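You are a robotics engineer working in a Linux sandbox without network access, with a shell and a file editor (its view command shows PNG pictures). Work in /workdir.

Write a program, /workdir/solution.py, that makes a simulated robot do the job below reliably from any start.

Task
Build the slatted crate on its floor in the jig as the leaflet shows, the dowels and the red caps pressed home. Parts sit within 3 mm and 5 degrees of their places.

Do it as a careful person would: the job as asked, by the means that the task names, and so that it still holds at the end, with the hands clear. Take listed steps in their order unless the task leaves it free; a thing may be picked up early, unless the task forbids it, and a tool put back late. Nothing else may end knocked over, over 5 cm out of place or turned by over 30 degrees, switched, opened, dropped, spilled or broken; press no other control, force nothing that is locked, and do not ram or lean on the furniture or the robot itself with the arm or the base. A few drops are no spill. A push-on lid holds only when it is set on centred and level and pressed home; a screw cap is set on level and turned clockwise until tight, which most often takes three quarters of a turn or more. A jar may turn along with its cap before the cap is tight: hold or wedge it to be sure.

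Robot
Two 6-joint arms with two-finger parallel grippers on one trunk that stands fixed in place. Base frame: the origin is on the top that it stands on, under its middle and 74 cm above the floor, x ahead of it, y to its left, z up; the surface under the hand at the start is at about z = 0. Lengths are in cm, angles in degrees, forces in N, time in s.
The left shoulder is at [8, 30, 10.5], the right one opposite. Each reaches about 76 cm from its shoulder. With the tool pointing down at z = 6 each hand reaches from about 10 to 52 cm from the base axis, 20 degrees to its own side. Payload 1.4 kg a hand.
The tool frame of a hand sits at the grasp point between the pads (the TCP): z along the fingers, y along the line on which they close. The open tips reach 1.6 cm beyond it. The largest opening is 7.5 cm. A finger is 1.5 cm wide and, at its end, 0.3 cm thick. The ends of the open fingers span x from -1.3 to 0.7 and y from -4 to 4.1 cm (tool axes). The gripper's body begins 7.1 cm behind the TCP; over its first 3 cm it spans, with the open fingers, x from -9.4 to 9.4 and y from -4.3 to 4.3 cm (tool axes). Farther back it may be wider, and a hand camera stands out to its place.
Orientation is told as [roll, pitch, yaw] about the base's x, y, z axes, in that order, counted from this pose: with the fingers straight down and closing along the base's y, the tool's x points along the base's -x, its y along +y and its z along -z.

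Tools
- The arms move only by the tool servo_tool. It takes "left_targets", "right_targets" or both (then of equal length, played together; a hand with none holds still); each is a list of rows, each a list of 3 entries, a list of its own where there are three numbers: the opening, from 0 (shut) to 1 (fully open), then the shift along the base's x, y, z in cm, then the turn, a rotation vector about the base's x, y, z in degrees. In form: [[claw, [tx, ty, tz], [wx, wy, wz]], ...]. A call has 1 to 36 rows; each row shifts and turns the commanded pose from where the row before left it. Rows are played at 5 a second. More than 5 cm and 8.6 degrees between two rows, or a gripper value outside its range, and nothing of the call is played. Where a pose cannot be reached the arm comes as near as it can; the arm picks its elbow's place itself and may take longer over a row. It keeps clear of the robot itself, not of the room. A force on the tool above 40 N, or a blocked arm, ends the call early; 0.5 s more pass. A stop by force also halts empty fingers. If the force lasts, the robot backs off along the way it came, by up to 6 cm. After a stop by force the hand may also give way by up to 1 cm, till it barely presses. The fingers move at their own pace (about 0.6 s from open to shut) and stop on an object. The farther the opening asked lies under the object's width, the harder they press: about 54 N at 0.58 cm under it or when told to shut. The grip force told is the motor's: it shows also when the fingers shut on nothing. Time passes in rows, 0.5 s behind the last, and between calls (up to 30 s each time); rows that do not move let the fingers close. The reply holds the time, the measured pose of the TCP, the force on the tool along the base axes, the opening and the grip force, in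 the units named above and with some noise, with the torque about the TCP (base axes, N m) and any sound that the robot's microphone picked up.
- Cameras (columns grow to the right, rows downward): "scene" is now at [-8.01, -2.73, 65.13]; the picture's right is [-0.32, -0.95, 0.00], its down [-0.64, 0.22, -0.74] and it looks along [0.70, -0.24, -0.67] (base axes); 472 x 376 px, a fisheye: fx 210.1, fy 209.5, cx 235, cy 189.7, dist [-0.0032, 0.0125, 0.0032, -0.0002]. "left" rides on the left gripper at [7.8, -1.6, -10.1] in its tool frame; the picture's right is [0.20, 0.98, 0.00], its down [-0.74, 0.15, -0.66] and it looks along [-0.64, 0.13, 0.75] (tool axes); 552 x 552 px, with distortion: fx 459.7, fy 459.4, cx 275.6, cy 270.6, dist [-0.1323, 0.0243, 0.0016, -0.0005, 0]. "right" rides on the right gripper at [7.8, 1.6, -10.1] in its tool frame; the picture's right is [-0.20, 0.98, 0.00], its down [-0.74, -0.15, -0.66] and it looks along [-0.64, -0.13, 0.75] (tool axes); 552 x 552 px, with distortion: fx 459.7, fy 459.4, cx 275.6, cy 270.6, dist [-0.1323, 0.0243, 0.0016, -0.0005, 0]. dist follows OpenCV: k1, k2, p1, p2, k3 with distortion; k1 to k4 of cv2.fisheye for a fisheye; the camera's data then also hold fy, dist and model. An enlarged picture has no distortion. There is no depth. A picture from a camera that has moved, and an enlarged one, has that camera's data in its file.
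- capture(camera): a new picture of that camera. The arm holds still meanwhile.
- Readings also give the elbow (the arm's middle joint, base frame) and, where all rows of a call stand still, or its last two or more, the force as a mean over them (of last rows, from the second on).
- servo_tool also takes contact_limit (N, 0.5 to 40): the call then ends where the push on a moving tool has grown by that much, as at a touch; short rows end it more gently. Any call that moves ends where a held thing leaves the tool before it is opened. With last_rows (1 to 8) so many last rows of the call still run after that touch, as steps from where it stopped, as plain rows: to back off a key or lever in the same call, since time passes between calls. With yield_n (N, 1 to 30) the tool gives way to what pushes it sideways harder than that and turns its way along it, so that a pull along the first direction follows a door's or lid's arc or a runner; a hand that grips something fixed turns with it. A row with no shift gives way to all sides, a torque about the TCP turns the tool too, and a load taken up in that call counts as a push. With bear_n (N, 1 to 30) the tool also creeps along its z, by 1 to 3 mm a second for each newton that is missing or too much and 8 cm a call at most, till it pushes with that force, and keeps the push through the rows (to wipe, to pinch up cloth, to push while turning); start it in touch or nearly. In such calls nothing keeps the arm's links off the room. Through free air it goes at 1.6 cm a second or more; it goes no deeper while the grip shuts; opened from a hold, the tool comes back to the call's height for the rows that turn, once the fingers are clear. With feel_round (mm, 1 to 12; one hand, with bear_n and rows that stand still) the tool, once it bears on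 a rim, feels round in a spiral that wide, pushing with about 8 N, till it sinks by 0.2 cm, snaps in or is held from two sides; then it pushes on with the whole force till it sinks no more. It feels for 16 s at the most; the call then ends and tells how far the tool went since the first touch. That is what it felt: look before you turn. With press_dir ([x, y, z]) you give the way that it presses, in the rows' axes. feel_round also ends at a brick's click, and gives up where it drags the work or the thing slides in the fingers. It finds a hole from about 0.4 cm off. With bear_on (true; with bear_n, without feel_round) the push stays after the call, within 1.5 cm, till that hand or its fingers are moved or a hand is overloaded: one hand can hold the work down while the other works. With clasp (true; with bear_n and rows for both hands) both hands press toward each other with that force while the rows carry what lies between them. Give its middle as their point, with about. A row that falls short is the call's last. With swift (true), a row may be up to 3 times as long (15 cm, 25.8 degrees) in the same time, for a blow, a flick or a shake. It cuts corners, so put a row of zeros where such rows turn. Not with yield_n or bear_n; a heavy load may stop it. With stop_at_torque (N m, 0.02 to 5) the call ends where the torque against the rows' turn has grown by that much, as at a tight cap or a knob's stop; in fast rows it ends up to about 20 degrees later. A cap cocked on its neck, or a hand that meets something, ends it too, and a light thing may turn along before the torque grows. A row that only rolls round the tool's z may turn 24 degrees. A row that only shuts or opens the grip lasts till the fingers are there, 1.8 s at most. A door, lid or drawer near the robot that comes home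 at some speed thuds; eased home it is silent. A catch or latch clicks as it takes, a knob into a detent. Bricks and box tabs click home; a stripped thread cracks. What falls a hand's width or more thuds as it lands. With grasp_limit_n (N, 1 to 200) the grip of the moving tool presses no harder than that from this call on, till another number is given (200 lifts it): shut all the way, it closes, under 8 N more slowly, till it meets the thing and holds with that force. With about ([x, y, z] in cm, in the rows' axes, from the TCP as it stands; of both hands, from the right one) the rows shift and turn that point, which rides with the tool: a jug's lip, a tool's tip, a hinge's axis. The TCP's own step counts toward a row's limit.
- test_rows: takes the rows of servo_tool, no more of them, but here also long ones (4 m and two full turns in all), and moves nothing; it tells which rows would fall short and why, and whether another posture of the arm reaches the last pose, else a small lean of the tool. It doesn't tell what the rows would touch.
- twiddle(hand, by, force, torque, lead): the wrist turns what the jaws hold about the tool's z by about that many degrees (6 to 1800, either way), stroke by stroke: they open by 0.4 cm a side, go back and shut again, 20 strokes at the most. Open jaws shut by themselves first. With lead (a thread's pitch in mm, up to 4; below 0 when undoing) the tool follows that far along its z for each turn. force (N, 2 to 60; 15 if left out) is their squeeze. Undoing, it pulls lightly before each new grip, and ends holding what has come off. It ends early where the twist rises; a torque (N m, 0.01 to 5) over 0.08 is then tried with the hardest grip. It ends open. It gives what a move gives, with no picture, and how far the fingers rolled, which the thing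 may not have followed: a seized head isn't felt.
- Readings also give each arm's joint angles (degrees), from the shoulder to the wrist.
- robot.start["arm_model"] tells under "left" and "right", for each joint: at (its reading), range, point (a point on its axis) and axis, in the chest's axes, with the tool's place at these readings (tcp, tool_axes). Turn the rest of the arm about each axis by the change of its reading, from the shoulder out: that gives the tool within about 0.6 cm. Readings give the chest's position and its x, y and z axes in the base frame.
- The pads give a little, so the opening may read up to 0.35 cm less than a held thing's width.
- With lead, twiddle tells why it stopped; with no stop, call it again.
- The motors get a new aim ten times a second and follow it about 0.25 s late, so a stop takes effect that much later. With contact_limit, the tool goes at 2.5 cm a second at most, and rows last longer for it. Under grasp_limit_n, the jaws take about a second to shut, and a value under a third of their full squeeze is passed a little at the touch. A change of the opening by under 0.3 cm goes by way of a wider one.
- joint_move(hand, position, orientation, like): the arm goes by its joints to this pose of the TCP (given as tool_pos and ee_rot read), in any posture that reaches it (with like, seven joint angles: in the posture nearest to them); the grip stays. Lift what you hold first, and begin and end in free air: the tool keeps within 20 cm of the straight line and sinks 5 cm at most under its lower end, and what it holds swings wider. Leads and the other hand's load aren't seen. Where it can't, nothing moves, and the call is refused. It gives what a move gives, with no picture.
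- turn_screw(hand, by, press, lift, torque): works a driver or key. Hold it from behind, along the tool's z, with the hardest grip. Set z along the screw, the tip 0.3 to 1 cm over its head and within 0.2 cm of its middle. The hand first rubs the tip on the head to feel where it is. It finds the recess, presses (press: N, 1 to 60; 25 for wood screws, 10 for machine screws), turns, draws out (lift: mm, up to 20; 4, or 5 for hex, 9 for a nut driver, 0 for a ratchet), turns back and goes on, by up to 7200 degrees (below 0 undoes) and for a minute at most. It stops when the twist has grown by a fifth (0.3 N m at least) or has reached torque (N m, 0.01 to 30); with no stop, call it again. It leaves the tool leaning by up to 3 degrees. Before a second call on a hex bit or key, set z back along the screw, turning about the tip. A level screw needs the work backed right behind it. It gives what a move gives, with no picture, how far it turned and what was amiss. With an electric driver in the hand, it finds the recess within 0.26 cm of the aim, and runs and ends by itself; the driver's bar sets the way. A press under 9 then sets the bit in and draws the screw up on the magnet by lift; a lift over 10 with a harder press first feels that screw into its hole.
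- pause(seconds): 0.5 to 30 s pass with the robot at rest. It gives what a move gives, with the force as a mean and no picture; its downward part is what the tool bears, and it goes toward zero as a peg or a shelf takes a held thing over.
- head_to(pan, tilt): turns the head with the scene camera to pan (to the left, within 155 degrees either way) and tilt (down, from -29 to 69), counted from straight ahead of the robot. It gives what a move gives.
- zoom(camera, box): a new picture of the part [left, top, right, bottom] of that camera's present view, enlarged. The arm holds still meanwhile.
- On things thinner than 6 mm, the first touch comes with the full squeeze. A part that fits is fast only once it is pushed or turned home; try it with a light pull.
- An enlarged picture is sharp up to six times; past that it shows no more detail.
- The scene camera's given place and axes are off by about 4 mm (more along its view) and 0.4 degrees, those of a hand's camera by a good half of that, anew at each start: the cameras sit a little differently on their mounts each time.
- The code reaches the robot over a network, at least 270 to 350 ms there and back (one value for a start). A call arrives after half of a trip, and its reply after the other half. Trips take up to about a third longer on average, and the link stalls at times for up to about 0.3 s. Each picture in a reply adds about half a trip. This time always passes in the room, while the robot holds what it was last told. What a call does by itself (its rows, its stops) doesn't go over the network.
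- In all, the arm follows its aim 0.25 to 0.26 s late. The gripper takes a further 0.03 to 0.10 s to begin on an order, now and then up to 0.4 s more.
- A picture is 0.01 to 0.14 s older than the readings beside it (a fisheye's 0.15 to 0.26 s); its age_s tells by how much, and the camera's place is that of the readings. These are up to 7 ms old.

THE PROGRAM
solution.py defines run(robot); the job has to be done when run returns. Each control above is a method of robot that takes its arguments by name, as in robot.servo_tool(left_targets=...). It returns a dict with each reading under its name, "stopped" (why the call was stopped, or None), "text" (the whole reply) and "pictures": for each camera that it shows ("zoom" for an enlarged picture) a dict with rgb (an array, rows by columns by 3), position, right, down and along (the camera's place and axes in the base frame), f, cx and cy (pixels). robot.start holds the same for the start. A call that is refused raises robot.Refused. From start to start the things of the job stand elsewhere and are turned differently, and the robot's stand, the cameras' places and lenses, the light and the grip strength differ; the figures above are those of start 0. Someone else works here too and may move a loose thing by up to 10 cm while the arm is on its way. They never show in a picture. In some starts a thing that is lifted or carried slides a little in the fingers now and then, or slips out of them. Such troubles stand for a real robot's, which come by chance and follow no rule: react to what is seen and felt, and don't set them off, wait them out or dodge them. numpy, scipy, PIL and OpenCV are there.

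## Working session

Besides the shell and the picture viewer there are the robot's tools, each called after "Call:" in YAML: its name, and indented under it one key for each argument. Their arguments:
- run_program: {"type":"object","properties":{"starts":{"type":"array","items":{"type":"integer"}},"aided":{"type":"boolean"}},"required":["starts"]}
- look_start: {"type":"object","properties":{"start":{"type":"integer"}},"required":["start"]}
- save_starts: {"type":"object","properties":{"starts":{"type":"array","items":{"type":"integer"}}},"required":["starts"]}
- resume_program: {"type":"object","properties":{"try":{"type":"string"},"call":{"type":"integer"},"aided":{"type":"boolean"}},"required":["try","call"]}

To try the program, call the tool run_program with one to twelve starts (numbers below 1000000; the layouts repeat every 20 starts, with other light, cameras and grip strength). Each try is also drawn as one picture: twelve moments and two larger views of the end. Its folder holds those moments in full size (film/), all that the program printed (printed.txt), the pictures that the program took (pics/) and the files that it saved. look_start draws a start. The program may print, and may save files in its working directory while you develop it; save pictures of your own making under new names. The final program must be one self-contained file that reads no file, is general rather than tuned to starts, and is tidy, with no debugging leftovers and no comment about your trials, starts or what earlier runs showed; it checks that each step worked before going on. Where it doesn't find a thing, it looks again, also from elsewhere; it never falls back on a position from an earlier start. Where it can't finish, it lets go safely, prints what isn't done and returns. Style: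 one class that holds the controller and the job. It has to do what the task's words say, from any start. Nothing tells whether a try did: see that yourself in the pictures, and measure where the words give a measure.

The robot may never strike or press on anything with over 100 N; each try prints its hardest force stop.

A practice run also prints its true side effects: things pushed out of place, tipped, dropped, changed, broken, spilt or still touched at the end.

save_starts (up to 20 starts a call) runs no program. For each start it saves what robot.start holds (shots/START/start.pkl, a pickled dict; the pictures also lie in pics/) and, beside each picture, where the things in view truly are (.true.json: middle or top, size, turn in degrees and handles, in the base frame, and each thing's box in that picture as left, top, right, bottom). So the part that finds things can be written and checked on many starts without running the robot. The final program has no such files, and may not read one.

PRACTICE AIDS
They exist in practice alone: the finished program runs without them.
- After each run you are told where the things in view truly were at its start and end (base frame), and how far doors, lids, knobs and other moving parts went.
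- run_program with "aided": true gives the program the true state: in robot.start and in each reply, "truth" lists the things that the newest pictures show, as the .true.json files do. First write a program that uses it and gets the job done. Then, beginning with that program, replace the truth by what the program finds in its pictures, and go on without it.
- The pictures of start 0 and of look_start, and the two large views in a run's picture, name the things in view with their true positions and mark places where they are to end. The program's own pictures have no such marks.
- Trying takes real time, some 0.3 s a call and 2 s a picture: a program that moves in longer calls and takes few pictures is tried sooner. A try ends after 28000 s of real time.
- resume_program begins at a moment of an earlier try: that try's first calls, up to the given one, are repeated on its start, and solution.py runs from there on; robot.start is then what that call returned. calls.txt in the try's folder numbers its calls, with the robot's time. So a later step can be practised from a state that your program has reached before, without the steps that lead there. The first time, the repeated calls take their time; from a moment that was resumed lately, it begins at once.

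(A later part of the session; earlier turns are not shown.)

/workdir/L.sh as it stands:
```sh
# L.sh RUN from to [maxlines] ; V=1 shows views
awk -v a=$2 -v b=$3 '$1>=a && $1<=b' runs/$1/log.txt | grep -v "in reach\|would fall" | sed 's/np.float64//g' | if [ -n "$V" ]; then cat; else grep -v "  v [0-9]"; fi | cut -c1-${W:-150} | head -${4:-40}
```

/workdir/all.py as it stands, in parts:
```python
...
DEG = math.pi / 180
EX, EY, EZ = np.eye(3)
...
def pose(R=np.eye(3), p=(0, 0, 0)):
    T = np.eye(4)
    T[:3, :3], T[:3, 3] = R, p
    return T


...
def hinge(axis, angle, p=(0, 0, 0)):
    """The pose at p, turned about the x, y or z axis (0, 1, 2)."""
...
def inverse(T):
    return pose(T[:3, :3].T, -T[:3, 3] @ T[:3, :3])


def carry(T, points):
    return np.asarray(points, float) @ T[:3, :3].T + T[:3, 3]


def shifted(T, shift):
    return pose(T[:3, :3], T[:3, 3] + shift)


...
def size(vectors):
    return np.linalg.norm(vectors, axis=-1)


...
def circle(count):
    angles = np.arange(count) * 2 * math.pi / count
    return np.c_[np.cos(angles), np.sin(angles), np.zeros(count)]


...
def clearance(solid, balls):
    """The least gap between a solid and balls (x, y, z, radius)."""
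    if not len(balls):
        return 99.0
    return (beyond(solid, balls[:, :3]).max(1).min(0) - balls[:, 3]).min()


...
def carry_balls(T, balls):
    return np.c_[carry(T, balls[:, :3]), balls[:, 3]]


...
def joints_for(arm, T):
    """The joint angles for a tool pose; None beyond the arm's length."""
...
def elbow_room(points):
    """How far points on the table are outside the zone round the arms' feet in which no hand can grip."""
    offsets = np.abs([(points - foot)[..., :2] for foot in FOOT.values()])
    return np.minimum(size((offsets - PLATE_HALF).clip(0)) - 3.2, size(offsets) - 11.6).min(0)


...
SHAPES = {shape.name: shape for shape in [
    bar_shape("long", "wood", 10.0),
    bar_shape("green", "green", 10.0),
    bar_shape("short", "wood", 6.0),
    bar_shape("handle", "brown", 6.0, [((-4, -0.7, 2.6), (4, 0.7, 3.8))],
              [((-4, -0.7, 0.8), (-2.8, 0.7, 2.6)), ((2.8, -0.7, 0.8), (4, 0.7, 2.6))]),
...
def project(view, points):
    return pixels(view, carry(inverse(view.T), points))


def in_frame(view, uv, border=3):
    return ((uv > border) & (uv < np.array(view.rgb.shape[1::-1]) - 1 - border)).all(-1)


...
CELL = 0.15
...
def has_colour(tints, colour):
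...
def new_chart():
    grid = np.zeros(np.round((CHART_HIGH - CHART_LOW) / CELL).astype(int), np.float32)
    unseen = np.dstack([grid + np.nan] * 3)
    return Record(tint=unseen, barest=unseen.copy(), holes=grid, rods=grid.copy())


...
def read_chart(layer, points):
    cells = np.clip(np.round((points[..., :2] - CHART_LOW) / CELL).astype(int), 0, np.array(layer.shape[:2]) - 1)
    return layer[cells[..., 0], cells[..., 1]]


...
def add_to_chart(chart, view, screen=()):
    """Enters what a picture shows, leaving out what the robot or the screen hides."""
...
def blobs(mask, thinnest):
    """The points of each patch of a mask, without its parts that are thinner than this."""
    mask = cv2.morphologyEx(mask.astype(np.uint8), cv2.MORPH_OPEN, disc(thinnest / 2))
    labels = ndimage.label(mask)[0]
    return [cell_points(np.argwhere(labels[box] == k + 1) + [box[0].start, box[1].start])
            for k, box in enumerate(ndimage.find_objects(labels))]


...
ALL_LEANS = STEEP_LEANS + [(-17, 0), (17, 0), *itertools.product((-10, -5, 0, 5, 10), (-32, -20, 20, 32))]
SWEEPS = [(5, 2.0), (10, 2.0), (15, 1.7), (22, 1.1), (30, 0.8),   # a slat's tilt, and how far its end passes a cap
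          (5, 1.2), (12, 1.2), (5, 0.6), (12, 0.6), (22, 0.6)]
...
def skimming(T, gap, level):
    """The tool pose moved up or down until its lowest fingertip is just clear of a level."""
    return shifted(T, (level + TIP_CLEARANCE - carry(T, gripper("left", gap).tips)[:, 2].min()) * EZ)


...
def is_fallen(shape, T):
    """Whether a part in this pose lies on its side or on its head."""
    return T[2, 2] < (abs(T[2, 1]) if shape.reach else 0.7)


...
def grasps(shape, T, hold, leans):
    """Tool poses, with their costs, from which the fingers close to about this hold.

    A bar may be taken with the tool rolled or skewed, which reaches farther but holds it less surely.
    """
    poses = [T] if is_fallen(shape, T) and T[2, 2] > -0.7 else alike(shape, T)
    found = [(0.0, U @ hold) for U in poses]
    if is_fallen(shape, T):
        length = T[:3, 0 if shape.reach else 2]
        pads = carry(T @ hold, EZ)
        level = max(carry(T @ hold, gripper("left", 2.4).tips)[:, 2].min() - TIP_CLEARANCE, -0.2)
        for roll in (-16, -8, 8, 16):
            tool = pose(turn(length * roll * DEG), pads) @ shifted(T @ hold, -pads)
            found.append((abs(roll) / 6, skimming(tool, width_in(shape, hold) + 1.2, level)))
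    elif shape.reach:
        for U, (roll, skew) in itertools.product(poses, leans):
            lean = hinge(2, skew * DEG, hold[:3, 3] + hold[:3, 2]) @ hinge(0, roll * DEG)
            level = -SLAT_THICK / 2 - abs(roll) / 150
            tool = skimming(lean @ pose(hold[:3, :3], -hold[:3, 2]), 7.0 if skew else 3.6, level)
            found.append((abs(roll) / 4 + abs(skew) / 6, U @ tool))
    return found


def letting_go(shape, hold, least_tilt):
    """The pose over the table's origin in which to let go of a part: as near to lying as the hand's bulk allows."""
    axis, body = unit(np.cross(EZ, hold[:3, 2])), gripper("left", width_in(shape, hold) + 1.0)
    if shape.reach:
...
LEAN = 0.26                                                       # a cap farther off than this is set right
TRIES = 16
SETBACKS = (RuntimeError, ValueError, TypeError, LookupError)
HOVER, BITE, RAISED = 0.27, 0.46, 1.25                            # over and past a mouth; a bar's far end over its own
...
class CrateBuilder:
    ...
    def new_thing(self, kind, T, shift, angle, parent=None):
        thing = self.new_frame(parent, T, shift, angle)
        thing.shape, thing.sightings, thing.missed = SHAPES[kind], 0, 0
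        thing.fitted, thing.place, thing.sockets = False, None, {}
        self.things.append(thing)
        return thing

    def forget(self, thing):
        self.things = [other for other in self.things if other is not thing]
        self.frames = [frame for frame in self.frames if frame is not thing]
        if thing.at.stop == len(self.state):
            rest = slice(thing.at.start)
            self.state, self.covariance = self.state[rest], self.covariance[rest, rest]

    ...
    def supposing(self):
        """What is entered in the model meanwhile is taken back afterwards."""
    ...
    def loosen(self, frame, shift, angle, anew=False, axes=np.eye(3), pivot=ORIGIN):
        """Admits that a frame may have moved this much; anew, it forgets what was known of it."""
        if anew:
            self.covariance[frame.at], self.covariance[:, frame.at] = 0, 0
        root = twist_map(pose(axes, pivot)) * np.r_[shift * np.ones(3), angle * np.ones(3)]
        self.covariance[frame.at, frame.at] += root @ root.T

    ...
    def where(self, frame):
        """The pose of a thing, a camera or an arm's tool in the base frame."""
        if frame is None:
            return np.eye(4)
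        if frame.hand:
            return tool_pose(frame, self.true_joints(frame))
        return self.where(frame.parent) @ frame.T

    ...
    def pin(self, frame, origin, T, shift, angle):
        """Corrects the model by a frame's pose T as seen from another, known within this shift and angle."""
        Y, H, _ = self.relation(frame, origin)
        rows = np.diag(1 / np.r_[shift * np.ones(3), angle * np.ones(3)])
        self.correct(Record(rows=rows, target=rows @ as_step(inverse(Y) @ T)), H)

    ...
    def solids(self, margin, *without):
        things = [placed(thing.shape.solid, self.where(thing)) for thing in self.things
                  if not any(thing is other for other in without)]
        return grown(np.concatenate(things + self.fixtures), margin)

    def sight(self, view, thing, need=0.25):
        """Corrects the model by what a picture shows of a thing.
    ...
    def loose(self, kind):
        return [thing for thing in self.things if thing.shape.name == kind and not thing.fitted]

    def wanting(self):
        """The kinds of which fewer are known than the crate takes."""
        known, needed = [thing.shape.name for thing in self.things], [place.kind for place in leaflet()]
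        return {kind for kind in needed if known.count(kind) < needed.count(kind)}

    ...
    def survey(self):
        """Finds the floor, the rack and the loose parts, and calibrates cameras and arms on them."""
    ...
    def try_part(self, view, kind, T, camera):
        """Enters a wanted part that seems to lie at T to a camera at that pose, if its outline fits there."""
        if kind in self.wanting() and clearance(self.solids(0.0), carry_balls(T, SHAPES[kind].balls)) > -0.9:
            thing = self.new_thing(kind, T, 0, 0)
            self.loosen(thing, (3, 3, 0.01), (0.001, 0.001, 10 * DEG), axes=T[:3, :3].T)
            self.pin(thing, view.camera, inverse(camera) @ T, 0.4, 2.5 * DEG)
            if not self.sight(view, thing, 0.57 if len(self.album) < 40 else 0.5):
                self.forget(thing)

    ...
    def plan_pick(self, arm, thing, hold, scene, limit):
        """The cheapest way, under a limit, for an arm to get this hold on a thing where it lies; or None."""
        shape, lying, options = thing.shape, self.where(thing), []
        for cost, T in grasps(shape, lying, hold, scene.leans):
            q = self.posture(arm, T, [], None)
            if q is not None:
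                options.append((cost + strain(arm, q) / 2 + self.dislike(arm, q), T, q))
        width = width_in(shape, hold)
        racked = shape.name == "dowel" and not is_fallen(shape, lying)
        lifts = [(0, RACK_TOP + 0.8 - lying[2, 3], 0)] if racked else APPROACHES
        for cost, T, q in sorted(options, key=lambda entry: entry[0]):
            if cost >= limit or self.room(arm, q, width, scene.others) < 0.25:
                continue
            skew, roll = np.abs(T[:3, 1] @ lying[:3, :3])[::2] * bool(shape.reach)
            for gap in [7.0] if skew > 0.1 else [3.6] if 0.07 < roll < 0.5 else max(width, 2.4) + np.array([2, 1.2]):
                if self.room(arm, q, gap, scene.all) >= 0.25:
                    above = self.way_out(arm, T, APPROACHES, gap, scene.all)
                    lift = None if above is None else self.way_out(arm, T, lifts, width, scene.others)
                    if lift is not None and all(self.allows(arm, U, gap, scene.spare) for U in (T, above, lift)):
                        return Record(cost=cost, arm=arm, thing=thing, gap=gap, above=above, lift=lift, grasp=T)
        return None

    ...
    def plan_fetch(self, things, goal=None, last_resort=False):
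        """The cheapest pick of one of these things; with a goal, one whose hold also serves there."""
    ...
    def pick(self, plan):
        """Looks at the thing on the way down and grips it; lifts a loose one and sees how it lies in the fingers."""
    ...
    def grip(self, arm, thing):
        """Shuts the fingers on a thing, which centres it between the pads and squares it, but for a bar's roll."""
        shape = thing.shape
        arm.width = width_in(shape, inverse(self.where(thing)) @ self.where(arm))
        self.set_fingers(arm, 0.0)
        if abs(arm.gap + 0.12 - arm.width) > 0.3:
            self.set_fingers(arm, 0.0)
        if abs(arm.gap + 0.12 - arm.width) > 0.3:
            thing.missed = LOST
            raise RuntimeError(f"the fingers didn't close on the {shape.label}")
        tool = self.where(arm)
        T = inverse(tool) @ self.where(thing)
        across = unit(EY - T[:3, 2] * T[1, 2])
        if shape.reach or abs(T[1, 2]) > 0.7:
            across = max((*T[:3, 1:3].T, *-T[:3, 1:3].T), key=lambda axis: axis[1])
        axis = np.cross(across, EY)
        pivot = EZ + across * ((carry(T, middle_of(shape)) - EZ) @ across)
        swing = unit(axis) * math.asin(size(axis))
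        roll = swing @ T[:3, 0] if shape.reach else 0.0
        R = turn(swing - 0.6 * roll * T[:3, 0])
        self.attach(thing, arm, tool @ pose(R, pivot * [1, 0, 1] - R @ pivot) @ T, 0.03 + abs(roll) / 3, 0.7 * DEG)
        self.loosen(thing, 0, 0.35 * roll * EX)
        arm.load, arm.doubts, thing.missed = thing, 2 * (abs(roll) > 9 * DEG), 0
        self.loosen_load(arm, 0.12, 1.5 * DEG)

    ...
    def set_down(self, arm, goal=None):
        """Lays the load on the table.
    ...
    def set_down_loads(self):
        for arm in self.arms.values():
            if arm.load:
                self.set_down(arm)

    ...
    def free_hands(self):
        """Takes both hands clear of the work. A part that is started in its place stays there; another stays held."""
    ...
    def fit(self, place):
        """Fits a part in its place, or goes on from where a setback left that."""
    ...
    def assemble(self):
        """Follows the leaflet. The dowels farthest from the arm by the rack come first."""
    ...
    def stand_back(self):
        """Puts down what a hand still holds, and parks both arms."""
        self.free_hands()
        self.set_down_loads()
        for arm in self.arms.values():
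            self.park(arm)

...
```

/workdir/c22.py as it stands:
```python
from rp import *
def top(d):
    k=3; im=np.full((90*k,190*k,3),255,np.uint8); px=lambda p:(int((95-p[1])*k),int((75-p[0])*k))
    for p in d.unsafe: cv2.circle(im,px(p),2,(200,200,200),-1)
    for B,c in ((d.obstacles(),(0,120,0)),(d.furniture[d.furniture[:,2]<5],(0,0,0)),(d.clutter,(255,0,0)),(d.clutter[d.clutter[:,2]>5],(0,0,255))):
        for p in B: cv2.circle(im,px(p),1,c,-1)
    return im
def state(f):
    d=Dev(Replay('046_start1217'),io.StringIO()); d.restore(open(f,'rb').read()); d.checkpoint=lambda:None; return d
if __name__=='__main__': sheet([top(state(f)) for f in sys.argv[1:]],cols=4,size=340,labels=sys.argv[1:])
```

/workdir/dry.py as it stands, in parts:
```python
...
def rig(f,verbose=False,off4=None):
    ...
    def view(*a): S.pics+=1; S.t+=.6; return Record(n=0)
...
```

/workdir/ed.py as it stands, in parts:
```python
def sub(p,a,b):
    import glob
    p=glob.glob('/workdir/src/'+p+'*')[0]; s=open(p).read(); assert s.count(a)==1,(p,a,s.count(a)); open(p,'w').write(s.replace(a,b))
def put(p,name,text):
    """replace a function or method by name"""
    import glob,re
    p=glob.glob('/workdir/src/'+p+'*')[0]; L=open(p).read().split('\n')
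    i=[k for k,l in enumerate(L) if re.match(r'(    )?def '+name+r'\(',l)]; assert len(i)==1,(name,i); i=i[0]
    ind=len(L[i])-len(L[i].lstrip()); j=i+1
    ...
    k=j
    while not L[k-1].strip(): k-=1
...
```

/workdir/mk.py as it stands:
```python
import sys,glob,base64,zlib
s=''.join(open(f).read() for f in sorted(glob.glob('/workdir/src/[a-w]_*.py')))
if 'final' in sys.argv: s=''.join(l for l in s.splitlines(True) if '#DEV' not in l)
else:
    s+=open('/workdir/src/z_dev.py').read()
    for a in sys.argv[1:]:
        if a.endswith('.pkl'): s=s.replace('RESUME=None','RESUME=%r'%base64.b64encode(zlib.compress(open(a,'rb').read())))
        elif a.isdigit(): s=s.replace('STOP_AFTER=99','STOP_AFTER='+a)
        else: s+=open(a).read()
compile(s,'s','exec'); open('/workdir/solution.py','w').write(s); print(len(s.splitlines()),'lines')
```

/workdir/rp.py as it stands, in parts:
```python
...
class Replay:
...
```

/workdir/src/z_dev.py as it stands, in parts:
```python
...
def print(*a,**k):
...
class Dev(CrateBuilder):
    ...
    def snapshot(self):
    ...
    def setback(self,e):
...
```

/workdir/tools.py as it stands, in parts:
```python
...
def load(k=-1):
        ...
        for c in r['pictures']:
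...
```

View /workdir/v/b.png

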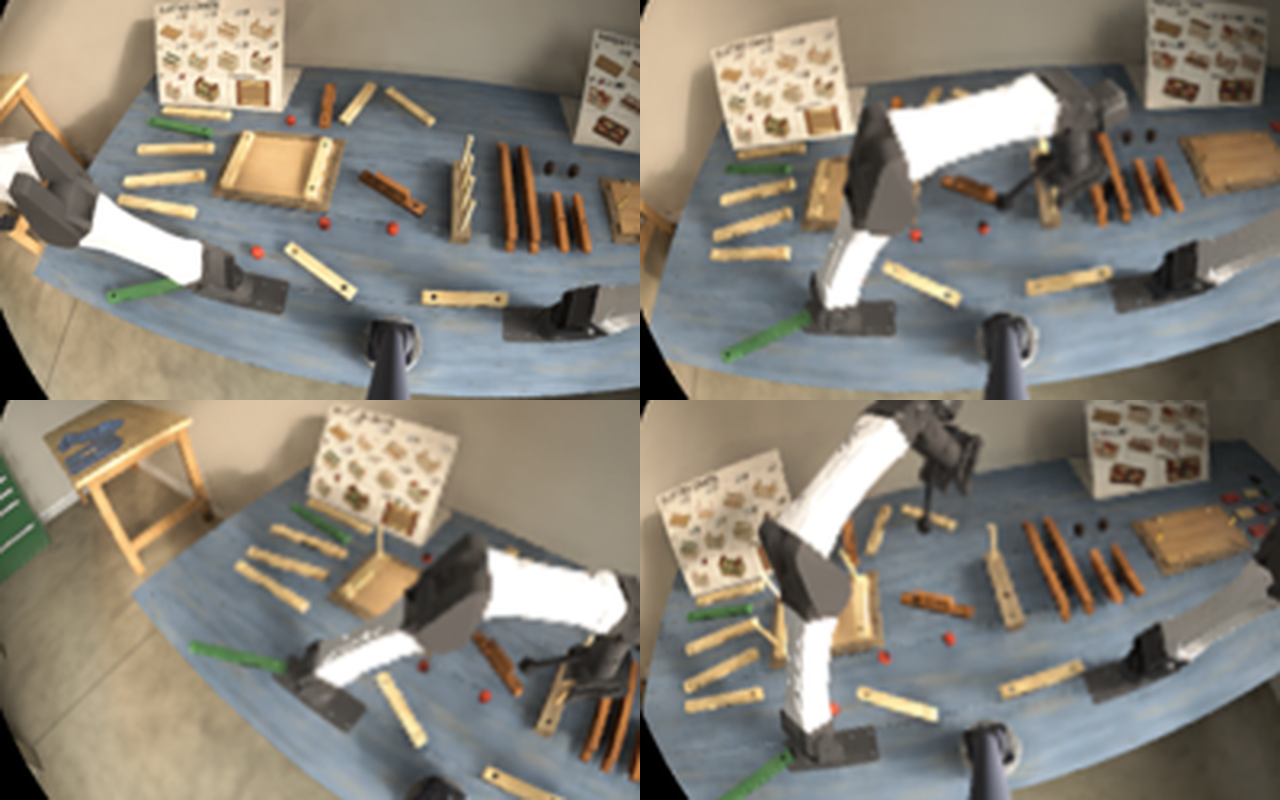

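```bash
cd /workdir && cat > c103.py <<'EOF'
from c22 import *
for run in sys.argv[1:]:
    d=Dev(Replay(run),io.StringIO()); d.checkpoint=lambda:None
    ts=d.take_stock; ch=new_chart()
    def take_stock(view):
        ts(view); add_to_chart(ch,view,[d.solids(0.0)])
        for P in blobs(has_colour(ch.tint,'red'),1.0):
            c=P.mean(0); ar=has_colour(read_chart(ch.tint,c+2.9*circle(24)),'table').mean(); A=len(P)*CELL**2
            if A>1.2 and in_frame(view,project(view,c[None]))[0]:
                with d.supposing():
                    k=len(view.fits); T=pose(p=c); t=d.new_thing('cap',T,0,0); d.loosen(t,(3,3,.01),(.001,.001,10*DEG),axes=T[:3,:3].T); d.pin(t,view.camera,inverse(view.T)@T,.4,2.5*DEG); d.sight(view,t,.57)
                print(run[-4:],view.n,view.name,c[:2].round(),'A',round(A,1),'r',round(size(P-c).max(),1),'ar',round(ar,2),[(round(float(f.support),2),len(f.marks)) for t,Y,f,s in view.fits[k:]])
    d.take_stock=take_stock; d.survey()
for k in range(20):
    d=state(f'v/st_{k}.pkl'); print(k,[round(size((d.where(c)-d.floor.T)[:2,3])) for c in d.loose('cap')],round(max(size((d.where(c)-d.floor.T)[:2,3]) for c in d.things)),end='; ')
EOF
python c103.py 046_start1209 046_start1229 > o1.txt 2>&1 &
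cat > c104.py <<'EOF'
from dry import *
for s in ('1217','1206'):
    d=rig(f'keep/s{s}.pkl'); fit=d.fit
    def f(p):
        if p.kind=='cap': raise KeyboardInterrupt
        fit(p)
    d.fit=f
    try: d.assemble()
    except KeyboardInterrupt: pass
    d.stand_back()
    for k in [k for k,v in d.__dict__.items() if callable(v) or k=='S']: del d.__dict__[k]
    open(f'keep/c{s}.pkl','wb').write(d.snapshot())
EOF
python c104.py; wait; cat o1.txt
```

```text
1209 10 scene [48. 30.] A 2.0 r 1.0 ar 0.83 [(0.36, 26)]
1209 14 scene [48. 30.] A 2.2 r 1.0 ar 0.75 [(0.26, 29)]
1209 20 scene [ 42. -85.] A 30.7 r 4.2 ar 0.42 [(0.37, 44)]
1209 20 scene [ 57. -81.] A 7.1 r 2.8 ar 0.0 [(0.31, 44)]
1209 20 scene [ 57. -74.] A 6.8 r 2.9 ar 0.0 [(0.38, 44)]
1209 20 scene [ 57. -59.] A 1.3 r 0.8 ar 0.0 [(0.37, 44)]
1209 20 scene [ 60. -80.] A 7.4 r 3.0 ar 0.0 [(0.27, 44)]
1209 20 scene [ 60. -73.] A 7.6 r 3.0 ar 0.0 [(0.39, 44)]
1209 20 scene [ 59. -58.] A 3.0 r 1.7 ar 0.0 [(0.57, 44)]
1209 20 scene [ 59. -55.] A 2.3 r 1.1 ar 0.0 [(0.41, 44)]
1209 20 scene [ 62. -54.] A 4.3 r 1.8 ar 0.0 [(0.55, 44)]
1209 20 scene [ 73. -58.] A 4.8 r 2.0 ar 0.0 [(0.55, 44)]
1209 39 scene [48. 30.] A 2.2 r 1.0 ar 0.75 []
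1209 44 left [ 57. -59.] A 1.3 r 0.8 ar 0.0 []
1209 44 left [ 60. -73.] A 7.6 r 3.0 ar 0.0 []
1209 44 left [ 59. -58.] A 3.0 r 1.7 ar 0.0 []
1209 44 left [ 59. -55.] A 2.3 r 1.1 ar 0.0 []
1209 44 left [ 62. -54.] A 4.3 r 1.8 ar 0.0 []
1209 44 left [ 73. -58.] A 4.8 r 2.0 ar 0.0 []
1209 46 left [ 42. -85.] A 30.6 r 4.2 ar 0.42 []
1209 46 left [ 57. -81.] A 7.1 r 2.8 ar 0.0 [(0.46, 44)]
1209 46 left [ 57. -74.] A 6.8 r 2.9 ar 0.0 [(0.44, 24)]
1209 48 left [ 42. -85.] A 30.6 r 4.2 ar 0.42 [(0.54, 37)]
1209 48 left [ 57. -81.] A 7.1 r 2.8 ar 0.0 [(0.45, 44)]
1209 48 left [ 57. -74.] A 6.8 r 2.9 ar 0.0 [(0.34, 44)]
1209 48 left [ 57. -59.] A 1.3 r 0.8 ar 0.0 [(0.21, 44)]
1209 48 left [ 60. -80.] A 7.4 r 3.0 ar 0.0 [(0.15, 44)]
1209 48 left [ 60. -73.] A 7.6 r 3.0 ar 0.0 [(0.45, 44)]
1209 48 left [ 59. -58.] A 3.0 r 1.7 ar 0.0 [(0.24, 44)]
1209 48 left [ 59. -55.] A 2.3 r 1.1 ar 0.0 [(0.21, 44)]
1209 48 left [ 62. -54.] A 4.3 r 1.8 ar 0.0 [(0.18, 44)]
1209 48 left [ 73. -58.] A 4.8 r 2.0 ar 0.0 []
1209 60 scene [ 29. -85.] A 25.0 r 4.5 ar 0.25 [(0.32, 44)]
1209 60 scene [ 35. -95.] A 23.2 r 4.4 ar 0.42 [(0.32, 44)]
1209 60 scene [ 42. -85.] A 30.8 r 4.2 ar 0.42 [(0.39, 44)]
1209 60 scene [ 57. -81.] A 6.8 r 2.8 ar 0.0 [(0.32, 44)]
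1209 60 scene [ 57. -74.] A 6.8 r 2.9 ar 0.0 [(0.38, 44)]
1209 60 scene [ 60. -80.] A 7.6 r 3.1 ar 0.0 [(0.27, 44)]
1209 60 scene [ 60. -73.] A 7.6 r 3.0 ar 0.0 [(0.4, 44)]
1209 60 scene [ 59. -58.] A 2.3 r 1.1 ar 0.0 [(0.57, 39)]
1209 60 scene [ 59. -55.] A 2.3 r 1.1 ar 0.0 []
1209 60 scene [ 62. -54.] A 4.3 r 1.8 ar 0.0 []
1209 60 scene [ 73. -58.] A 4.8 r 2.0 ar 0.0 []
1209 61 scene [ 21. -92.] A 4.7 r 1.7 ar 0.58 [(0.33, 44)]
1209 61 scene [ 28. -85.] A 26.2 r 4.3 ar 0.42 [(0.31, 44)]
1209 61 scene [ 35. -95.] A 24.8 r 4.3 ar 0.42 [(0.3, 44)]
1209 67 right [22. 14.] A 1.8 r 0.9 ar 0.83 [(0.22, 30)]
1209 69 right [22. 14.] A 1.8 r 0.9 ar 0.83 [(0.34, 28)]
1209 71 right [ 21. -92.] A 4.7 r 1.7 ar 0.58 [(0.62, 23)]
1209 71 right [ 28. -85.] A 26.2 r 4.3 ar 0.42 [(0.31, 44)]
1209 71 right [ 35. -95.] A 24.8 r 4.3 ar 0.42 [(0.52, 25)]
1209 71 right [ 42. -85.] A 30.8 r 4.2 ar 0.42 [(0.32, 44)]
1209 71 right [ 57. -81.] A 6.8 r 2.8 ar 0.0 []
1209 71 right [ 57. -74.] A 6.8 r 2.9 ar 0.0 []
1209 71 right [ 60. -80.] A 7.6 r 3.1 ar 0.0 []
1209 71 right [ 60. -73.] A 7.6 r 3.0 ar 0.0 []
1209 71 right [ 59. -58.] A 1.8 r 0.9 ar 0.0 [(0.52, 44)]
1209 71 right [ 60. -57.] A 2.8 r 1.4 ar 0.0 [(0.51, 44)]
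1209 71 right [ 62. -54.] A 4.2 r 1.5 ar 0.0 [(0.5, 44)]
1209 73 right [ 57. -81.] A 6.8 r 2.8 ar 0.0 []
1209 73 right [ 57. -74.] A 6.8 r 2.9 ar 0.0 []
1209 73 right [ 60. -80.] A 7.6 r 3.1 ar 0.0 []
1209 73 right [ 60. -73.] A 7.6 r 3.0 ar 0.0 []
1209 73 right [ 59. -58.] A 1.3 r 0.7 ar 0.0 [(0.49, 44)]
1209 73 right [ 61. -56.] A 1.9 r 1.0 ar 0.0 [(0.53, 44)]
1209 73 right [ 73. -58.] A 4.8 r 2.0 ar 0.0 [(0.4, 44)]
1209 75 right [ 28. -85.] A 26.2 r 4.3 ar 0.42 [(0.42, 14)]
1209 75 right [ 35. -95.] A 24.8 r 4.3 ar 0.42 []
1209 75 right [ 42. -85.] A 30.8 r 4.2 ar 0.42 []
1209 75 right [ 57. -81.] A 6.8 r 2.8 ar 0.0 [(0.33, 44)]
1209 75 right [ 57. -74.] A 6.8 r 2.9 ar 0.0 [(0.34, 44)]
1209 75 right [ 60. -80.] A 7.6 r 3.1 ar 0.0 [(0.32, 44)]
1209 75 right [ 60. -73.] A 7.6 r 3.0 ar 0.0 [(0.29, 44)]
1209 75 right [ 59. -58.] A 1.3 r 0.7 ar 0.0 []
1209 75 right [ 61. -56.] A 1.9 r 1.0 ar 0.0 []
1209 75 right [ 73. -58.] A 4.8 r 2.0 ar 0.0 []
1209 79 right [23. 13.] A 3.4 r 1.1 ar 0.79 [(0.25, 44)]
1209 79 right [24. -0.] A 1.2 r 0.7 ar 0.79 [(0.3, 44)]
1229 10 scene [48. 30.] A 1.4 r 0.8 ar 0.83 [(0.12, 13)]
1229 14 scene [48. 31.] A 1.8 r 0.9 ar 0.83 []
1229 16 scene [14. 27.] A 1.7 r 0.9 ar 0.54 [(0.85, 24)]
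1229 16 scene [48. 31.] A 1.8 r 0.9 ar 0.83 [(0.29, 15)]
1229 20 scene [ 43. -85.] A 31.7 r 4.3 ar 0.42 [(0.39, 44)]
1229 20 scene [ 57. -81.] A 6.7 r 2.8 ar 0.04 [(0.32, 44)]
1229 20 scene [ 57. -74.] A 6.8 r 2.8 ar 0.0 [(0.39, 44)]
1229 20 scene [ 58. -59.] A 1.6 r 0.9 ar 0.04 [(0.42, 44)]
1229 20 scene [ 60. -79.] A 7.5 r 3.0 ar 0.0 [(0.27, 44)]
1229 20 scene [ 60. -72.] A 7.6 r 2.9 ar 0.0 [(0.41, 44)]
1229 20 scene [ 59. -57.] A 2.1 r 1.0 ar 0.0 [(0.5, 44)]
1229 20 scene [ 60. -55.] A 2.5 r 1.1 ar 0.0 [(0.43, 44)]
1229 20 scene [ 62. -53.] A 4.0 r 1.8 ar 0.0 [(0.55, 44)]
1229 20 scene [ 73. -57.] A 4.5 r 2.0 ar 0.0 [(0.54, 44)]
1229 21 scene [ 43. -85.] A 31.8 r 4.3 ar 0.42 [(0.29, 22)]
1229 37 scene [48. 31.] A 1.8 r 0.9 ar 0.83 []
1229 39 scene [14. 27.] A 1.7 r 0.9 ar 0.54 []
1229 42 left [ 58. -59.] A 1.6 r 0.9 ar 0.04 []
1229 42 left [ 60. -72.] A 7.6 r 2.9 ar 0.0 []
1229 42 left [ 59. -57.] A 2.1 r 1.0 ar 0.0 []
1229 42 left [ 60. -55.] A 2.5 r 1.1 ar 0.0 []
1229 42 left [ 62. -53.] A 4.0 r 1.8 ar 0.0 []
1229 42 left [ 73. -57.] A 4.5 r 2.0 ar 0.0 []
1229 44 left [ 43. -85.] A 31.8 r 4.3 ar 0.42 []
1229 44 left [ 57. -81.] A 6.7 r 2.8 ar 0.04 [(0.55, 44)]
1229 46 left [ 43. -85.] A 31.8 r 4.3 ar 0.42 []
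1229 46 left [ 57. -81.] A 6.7 r 2.8 ar 0.04 []
1229 46 left [ 57. -74.] A 6.8 r 2.8 ar 0.0 [(0.3, 20)]
1229 46 left [ 58. -59.] A 1.6 r 0.9 ar 0.04 [(0.33, 44)]
1229 46 left [ 60. -79.] A 7.5 r 3.0 ar 0.0 []
1229 46 left [ 60. -72.] A 7.6 r 2.9 ar 0.0 [(0.5, 33)]
1229 46 left [ 59. -57.] A 2.1 r 1.0 ar 0.0 [(0.29, 44)]
1229 46 left [ 60. -55.] A 2.5 r 1.1 ar 0.0 [(0.19, 44)]
1229 46 left [ 62. -53.] A 4.0 r 1.8 ar 0.0 [(0.27, 44)]
1229 46 left [ 73. -57.] A 4.5 r 2.0 ar 0.0 []
1229 58 scene [ 29. -84.] A 20.9 r 4.6 ar 0.29 [(0.34, 44)]
1229 58 scene [ 36. -95.] A 26.6 r 4.5 ar 0.29 [(0.36, 44)]
1229 58 scene [ 43. -85.] A 31.7 r 4.3 ar 0.42 [(0.39, 44)]
1229 58 scene [ 57. -81.] A 7.0 r 2.9 ar 0.0 [(0.32, 44)]
1229 58 scene [ 57. -74.] A 7.0 r 2.9 ar 0.0 [(0.39, 44)]
1229 58 scene [ 58. -59.] A 1.7 r 0.9 ar 0.0 [(0.4, 44)]
1229 58 scene [ 60. -80.] A 7.5 r 3.0 ar 0.0 [(0.28, 44)]
1229 58 scene [ 60. -72.] A 7.6 r 2.8 ar 0.0 [(0.39, 44)]
1229 58 scene [ 59. -57.] A 2.2 r 1.0 ar 0.0 [(0.59, 39)]
1229 58 scene [ 60. -55.] A 2.5 r 1.1 ar 0.0 []
1229 58 scene [ 62. -53.] A 4.0 r 1.8 ar 0.0 []
1229 58 scene [ 73. -57.] A 4.5 r 2.0 ar 0.0 []
1229 59 scene [ 22. -95.] A 28.5 r 4.1 ar 0.42 [(0.29, 44)]
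1229 59 scene [ 29. -85.] A 29.6 r 4.2 ar 0.42 [(0.31, 44)]
1229 59 scene [ 36. -95.] A 29.9 r 4.2 ar 0.42 [(0.37, 44)]
1229 59 scene [ 43. -85.] A 31.7 r 4.3 ar 0.42 [(0.32, 19)]
1229 65 right [14. 27.] A 1.7 r 0.9 ar 0.5 []
1229 65 right [14. 26.] A 3.2 r 1.2 ar 0.67 [(0.23, 40)]
1229 65 right [22. 14.] A 1.5 r 0.8 ar 0.79 [(0.23, 30)]
1229 67 right [14. 27.] A 1.7 r 0.9 ar 0.5 []
1229 67 right [14. 26.] A 3.2 r 1.2 ar 0.67 []
1229 67 right [22. 14.] A 1.5 r 0.8 ar 0.79 [(0.36, 30)]
1229 69 right [ 22. -95.] A 28.5 r 4.1 ar 0.42 [(0.66, 22)]
1229 69 right [ 29. -85.] A 29.6 r 4.2 ar 0.42 [(0.43, 44)]
1229 69 right [ 36. -95.] A 29.9 r 4.2 ar 0.42 [(0.38, 44)]
1229 69 right [ 43. -85.] A 31.7 r 4.3 ar 0.42 [(0.33, 44)]
1229 69 right [ 57. -81.] A 7.0 r 2.9 ar 0.0 []
1229 69 right [ 57. -74.] A 7.0 r 2.9 ar 0.0 []
1229 69 right [ 58. -59.] A 1.7 r 0.9 ar 0.0 [(0.4, 30)]
1229 69 right [ 60. -80.] A 7.5 r 3.0 ar 0.0 []
1229 69 right [ 60. -72.] A 7.6 r 2.8 ar 0.0 []
1229 69 right [ 59. -57.] A 4.5 r 2.0 ar 0.0 [(0.48, 44)]
1229 69 right [ 62. -53.] A 3.4 r 1.6 ar 0.0 [(0.46, 18)]
1229 71 right [ 57. -81.] A 7.0 r 2.9 ar 0.0 []
1229 71 right [ 57. -74.] A 7.0 r 2.9 ar 0.0 []
1229 71 right [ 58. -59.] A 1.7 r 0.9 ar 0.0 [(0.4, 20)]
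1229 71 right [ 60. -80.] A 7.5 r 3.0 ar 0.0 []
1229 71 right [ 60. -72.] A 7.6 r 2.8 ar 0.0 []
1229 71 right [ 60. -58.] A 2.0 r 1.0 ar 0.0 [(0.48, 44)]
1229 71 right [ 61. -56.] A 1.7 r 0.9 ar 0.0 [(0.39, 44)]
1229 71 right [ 73. -57.] A 4.5 r 2.0 ar 0.0 [(0.36, 44)]
1229 73 right [ 29. -85.] A 29.6 r 4.2 ar 0.42 []
1229 73 right [ 36. -95.] A 29.9 r 4.2 ar 0.42 []
1229 73 right [ 43. -85.] A 32.0 r 4.3 ar 0.42 [(0.55, 22)]
1229 73 right [ 57. -81.] A 7.0 r 2.9 ar 0.0 [(0.32, 44)]
1229 73 right [ 57. -74.] A 7.0 r 2.9 ar 0.0 [(0.32, 44)]
1229 73 right [ 58. -59.] A 1.7 r 0.9 ar 0.0 []
1229 73 right [ 60. -80.] A 7.5 r 3.0 ar 0.0 [(0.32, 44)]
1229 73 right [ 60. -72.] A 7.6 r 2.8 ar 0.0 [(0.3, 44)]
1229 73 right [ 60. -58.] A 2.0 r 1.0 ar 0.0 []
1229 73 right [ 61. -56.] A 1.7 r 0.9 ar 0.0 []
1229 73 right [ 73. -57.] A 4.5 r 2.0 ar 0.0 []
1229 77 right [14. 27.] A 1.7 r 0.9 ar 0.5 []
1229 77 right [14. 26.] A 3.2 r 1.2 ar 0.67 [(0.35, 32)]
1229 77 right [23. 13.] A 2.9 r 1.0 ar 0.79 [(0.37, 44)]
1229 78 right [14. 27.] A 1.7 r 0.9 ar 0.5 []
1229 78 right [14. 26.] A 3.2 r 1.2 ar 0.67 [(0.37, 32)]
1229 78 right [23. 13.] A 2.9 r 1.0 ar 0.79 [(0.28, 29)]
0 [13, 16, 21, 32] 43; 1 [25, 17, 20, 26] 47; 2 [21, 16, 37, 19] 49; 3 [16, 21, 17, 35] 47; 4 [23, 15, 16, 17] 45; 5 [15, 16, 18, 24] 48; 6 [24, 29, 19, 24] 45; 7 [22, 18, 27, 19] 48; 8 [36, 24, 27, 20] 47; 9 [15, 19, 30, 22] 49; 10 [24, 19, 16, 18] 48; 11 [34, 29, 17, 18] 43; 12 [24, 14, 24, 34] 43; 13 [40, 21, 36, 14] 45; 14 [34, 22, 19, 25] 49; 15 [16, 21, 28, 18] 47; 16 [24, 19, 19, 19] 43; 17 [23, 14, 16, 17] 43; 18 [29, 25, 19, 22] 47; 19 [30, 24, 23, 15] 44; 
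```

```bash
cd /workdir && python - <<'EOF'
from ed import *
sub('m_','''        if kind in self.wanting() and clearance(self.solids(0.0), carry_balls(T, SHAPES[kind].balls)) > -0.9:
''','''        wanted = kind in self.wanting() and size((T - self.floor.T)[:3, 3]) < KIT_RADIUS
        if wanted and clearance(self.solids(0.0), carry_balls(T, SHAPES[kind].balls)) > -0.9:
''')
sub('k_','''TRIES = 16
''','''KIT_RADIUS = 68                                                   # what lies farther from the jig is no part of the kit
TRIES = 16
''')
sub('e_','''SWEEPS = [''','''CAP_LEANS = [(way * roll, side * aside) for way in (1, -1) for side in (1, -1)    # the roll, and the way off the middle
             for roll, aside in ((10, 0), (18, 0), (25, 0), (32, 0), (0, 1.9), (7, 1.9), (14, 0.8))]
SWEEPS = [''')
sub('e_','''            found.append((abs(roll) / 4 + abs(skew) / 6, U @ tool))
''','''            found.append((abs(roll) / 4 + abs(skew) / 6, U @ tool))
    elif shape.name == "cap" and leans is ALL_LEANS:
        for roll, aside in set(CAP_LEANS):
            tool = hinge(0, roll * DEG, 1.3 * EZ) @ shifted(hold, aside * EY - carry(hold, EZ))
            tool = skimming(tool, 3.6 + 2 * abs(aside), 0.0)
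            found += [(abs(roll) / 5 + abs(aside), U @ tool) for U in poses]
''')
sub('n_','''            for gap in [7.0] if skew > 0.1 else [3.6] if 0.07 < roll < 0.5 else max(width, 2.4) + np.array([2, 1.2]):
''','''            gaps = [7.0] if skew > 0.1 else [3.6] if 0.07 < roll < 0.5 else max(width, 2.4) + np.array([2, 1.2])
            if shape.name == "cap" and not is_fallen(shape, lying):
                aside = abs(carry(inverse(T) @ lying, 1.3 * EZ)[1])
                if aside > 0.3 or abs(T[2, 1]) > 0.1:
                    gaps = [min(3.6 + 2 * aside, 7.5)]
            for gap in gaps:
''')
EOF
cat > c105.py <<'EOF'
from dry import *
d=rig(sys.argv[1]); caps=d.loose('cap'); cap=caps[0]
for c in caps[1:]: d.forget(c)
for p in eval(sys.argv[2]):
    cap.T=pose(p=(*p,0)); t=time.time(); a=d.plan_fetch([cap]); b=a or d.plan_fetch([cap],last_resort=True)
    print(p,round(elbow_room(cap.T[:3,3]),1),'plain' if a else '',b and (b.arm.hand,round(b.cost,1),'gap',round(b.gap,1),'p/r',np.degrees(np.arcsin(-b.grasp[2,:2])).round().tolist(),np.round(joints_for(b.arm,b.grasp)/DEG).tolist()),round(time.time()-t),flush=True)
EOF
python c105.py keep/c1217.pkl '[(14.9,29.2),(13.9,28),(16,30),(17,30),(12.5,30),(14,24),(12,22),(12,25),(11,19),(14,36),(12,39)]' > o1.txt 2>&1 & python c105.py keep/c1206.pkl '[(23.8,25.7),(23.8,20),(23.8,14),(22.8,20),(21,25),(23.8,31),(35,35.4),(35,4.6),(46.6,20),(48,20),(46.6,28),(50,20)]' > o2.txt 2>&1; wait; cat o1.txt o2.txt | sed 's/np.float64//g'
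```

```text
(14.9, 29.2) -2.7  ('left', (3.7), 'gap', (3.6), 'p/r', [-5.0, -10.0], [3.0, -16.0, 144.0, 62.0, 95.0, 34.0]) 1
(13.9, 28) -3.5 plain ('right', (4.2), 'gap', (4.4), 'p/r', [40.0, -0.0], [77.0, 63.0, 35.0, 57.0, 56.0, -50.0]) 0
(16, 30) -1.6 plain ('left', (1.7), 'gap', (4.4), 'p/r', [-5.0, -0.0], [-14.0, -20.0, 147.0, 59.0, 88.0, 31.0]) 0
(17, 30) -0.6 plain ('left', (0.5), 'gap', (4.4), 'p/r', [10.0, -0.0], [8.0, -34.0, 151.0, 62.0, 80.0, -82.0]) 0
(12.5, 30) -5.1  ('right', (9.9), 'gap', (4.4), 'p/r', [-13.0, -32.0], [75.0, 59.0, 47.0, 45.0, 67.0, 77.0]) 2
(14, 24) -1.6 plain ('right', (2.3), 'gap', (3.6), 'p/r', [25.0, -0.0], [86.0, 57.0, 43.0, 60.0, 105.0, 38.0]) 0
(12, 22) -1.6 plain ('left', (1.7), 'gap', (4.4), 'p/r', [-5.0, -0.0], [39.0, -19.0, 146.0, 58.0, 87.0, 23.0]) 0
(12, 25) -3.8  ('right', (4.4), 'gap', (4.9), 'p/r', [10.0, -14.0], [84.0, 53.0, 50.0, 62.0, 98.0, 84.0]) 1
(11, 19) -1.5 plain ('left', (0.2), 'gap', (4.4), 'p/r', [10.0, -0.0], [60.0, -31.0, 150.0, 53.0, 94.0, 30.0]) 0
(14, 36) -1.6 plain ('left', (1.7), 'gap', (4.4), 'p/r', [-5.0, -0.0], [-48.0, -21.0, 147.0, 59.0, 89.0, 27.0]) 0
(12, 39) -0.8  ('left', (2.4), 'gap', (3.6), 'p/r', [10.0, 10.0], [-52.0, -24.0, 146.0, 64.0, 78.0, -67.0]) 0
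(23.8, 25.7) 6.7  ('right', (5.6), 'gap', (3.8), 'p/r', [3.0, 18.0], [74.0, 61.0, 37.0, 66.0, 81.0, -105.0]) 2
(23.8, 20) 8.8 plain ('right', (3.8), 'gap', (4.4), 'p/r', [-15.0, -0.0], [80.0, 63.0, 37.0, 78.0, 104.0, -101.0]) 0
(23.8, 14) 12.2 plain ('right', (4.2), 'gap', (4.4), 'p/r', [-25.0, -0.0], [82.0, 42.0, 77.0, 57.0, 114.0, -99.0]) 0
(22.8, 20) 8.0 plain ('left', (1.9), 'gap', (3.6), 'p/r', [-5.0, -0.0], [48.0, -9.0, 138.0, 52.0, 94.0, -72.0]) 0
(21, 25) 4.2 plain ('left', (0.4), 'gap', (4.4), 'p/r', [10.0, -0.0], [23.0, -22.0, 145.0, 54.0, 81.0, -67.0]) 0
(23.8, 31) 6.2  ('left', (3.6), 'gap', (3.7), 'p/r', [20.0, -10.0], [-11.0, -27.0, 148.0, 54.0, 69.0, -102.0]) 1
(35, 35.4) 17.9  ('left', (6.8), 'gap', (4.4), 'p/r', [8.0, 32.0], [-28.0, 14.0, 116.0, 47.0, 57.0, -10.0]) 2
(35, 4.6) 26.5 plain ('right', (3.4), 'gap', (4.4), 'p/r', [40.0, -0.0], [42.0, 25.0, 104.0, 23.0, 61.0, -40.0]) 0
(46.6, 20) 30.2 plain ('left', (0.1), 'gap', (4.4), 'p/r', [10.0, -0.0], [14.0, 35.0, 82.0, 54.0, 92.0, 13.0]) 0
(48, 20) 31.6 plain ('left', (0.0), 'gap', (4.4), 'p/r', [10.0, -0.0], [14.0, 38.0, 77.0, 55.0, 90.0, -1.0]) 0
(46.6, 28) 29.0 plain ('left', (0.1), 'gap', (4.4), 'p/r', [10.0, -0.0], [3.0, 33.0, 86.0, 52.0, 90.0, 3.0]) 0
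(50, 20) 33.5 plain ('left', (0.5), 'gap', (4.4), 'p/r', [10.0, -0.0], [15.0, 43.0, 68.0, 66.0, 80.0, -75.0]) 0
```

```bash
cd /workdir && python - <<'EOF'
from ed import *
sub('n_','''        arm.load, arm.doubts, thing.missed = thing, 2 * (abs(roll) > 9 * DEG), 0
''','''        arm.load, arm.doubts, thing.missed = thing, 2 * ((abs(roll) if shape.reach else size(swing)) > 9 * DEG), 0
''')
EOF
grep -n "doubts" src/[k-p]*.py | cut -c1-170; tail -32 runs/045_start1217/calls.txt | awk '{printf "%s ", substr($4,1,1)}'; echo
cat > e15.py <<'EOF'

TIME_CAP=900
_grasps=grasps; FORCE=[None]
def grasps(shape,T,hold,leans):
    G=_grasps(shape,T,hold,leans)
    if FORCE[0] is not None: G=[(c,U) for c,U in G if abs(c-FORCE[0])<.01]
    return G
def _assemble(self):
    goal=None
    def go(cap,force):
        n=self.n; t=time.process_time(); FORCE[0]=force; p0=self.where(cap)[:2,3].round(1)
        plan=(force is None and self.plan_fetch([cap])) or self.plan_fetch([cap],last_resort=True); FORCE[0]=None
        print(p0,'asks',self.n-n,'cpu',round(time.process_time()-t),plan and (plan.arm.hand,float(round(plan.gap,1)),np.degrees(np.arcsin(-plan.grasp[2,:2])).round().tolist()),end=' ')
        if not plan: print(); return
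        try:
            arm=self.pick(plan); H=arm.load.T; print('call',self.n,'held',carry(H,1.1*EZ).round(1),H[:3,2].round(2),'doubts',arm.doubts,end=' ')
            self.set_down(arm); print('down',self.where(cap)[:2,3].round(1),cap.missed)
        except SETBACKS as e:
            print('ERR',e); self.setback(e); self.free_hands(); self.set_down_loads()
    caps=sorted(self.loose('cap'),key=lambda c:elbow_room(self.where(c)[:3,3]))
    for cap in caps:
        if elbow_room(self.where(cap)[:3,3])<0: go(cap,None)
    for force in (18/5,32/5,7/5+1.9): go(caps[2],force)
    raise KeyboardInterrupt
Dev.assemble=_assemble
EOF
python mk.py e15.py
```

```text
src/k_model.py:74:                     doubts=0, shunned=[])
src/n_handle.py:165:        arm.load, arm.doubts, thing.missed = thing, 2 * ((abs(roll) if shape.reach else size(swing)) > 9 * DEG), 0
src/n_handle.py:249:            sound = wanted and (arm.doubts < 2 or kind == "dowel") and not is_sideways(hold)
src/o_mend.py:14:                arm.doubts += 1
s c s s s c c z s s s z c c z z z z z z z z z z z z z z z s s s 
2976 lines
```

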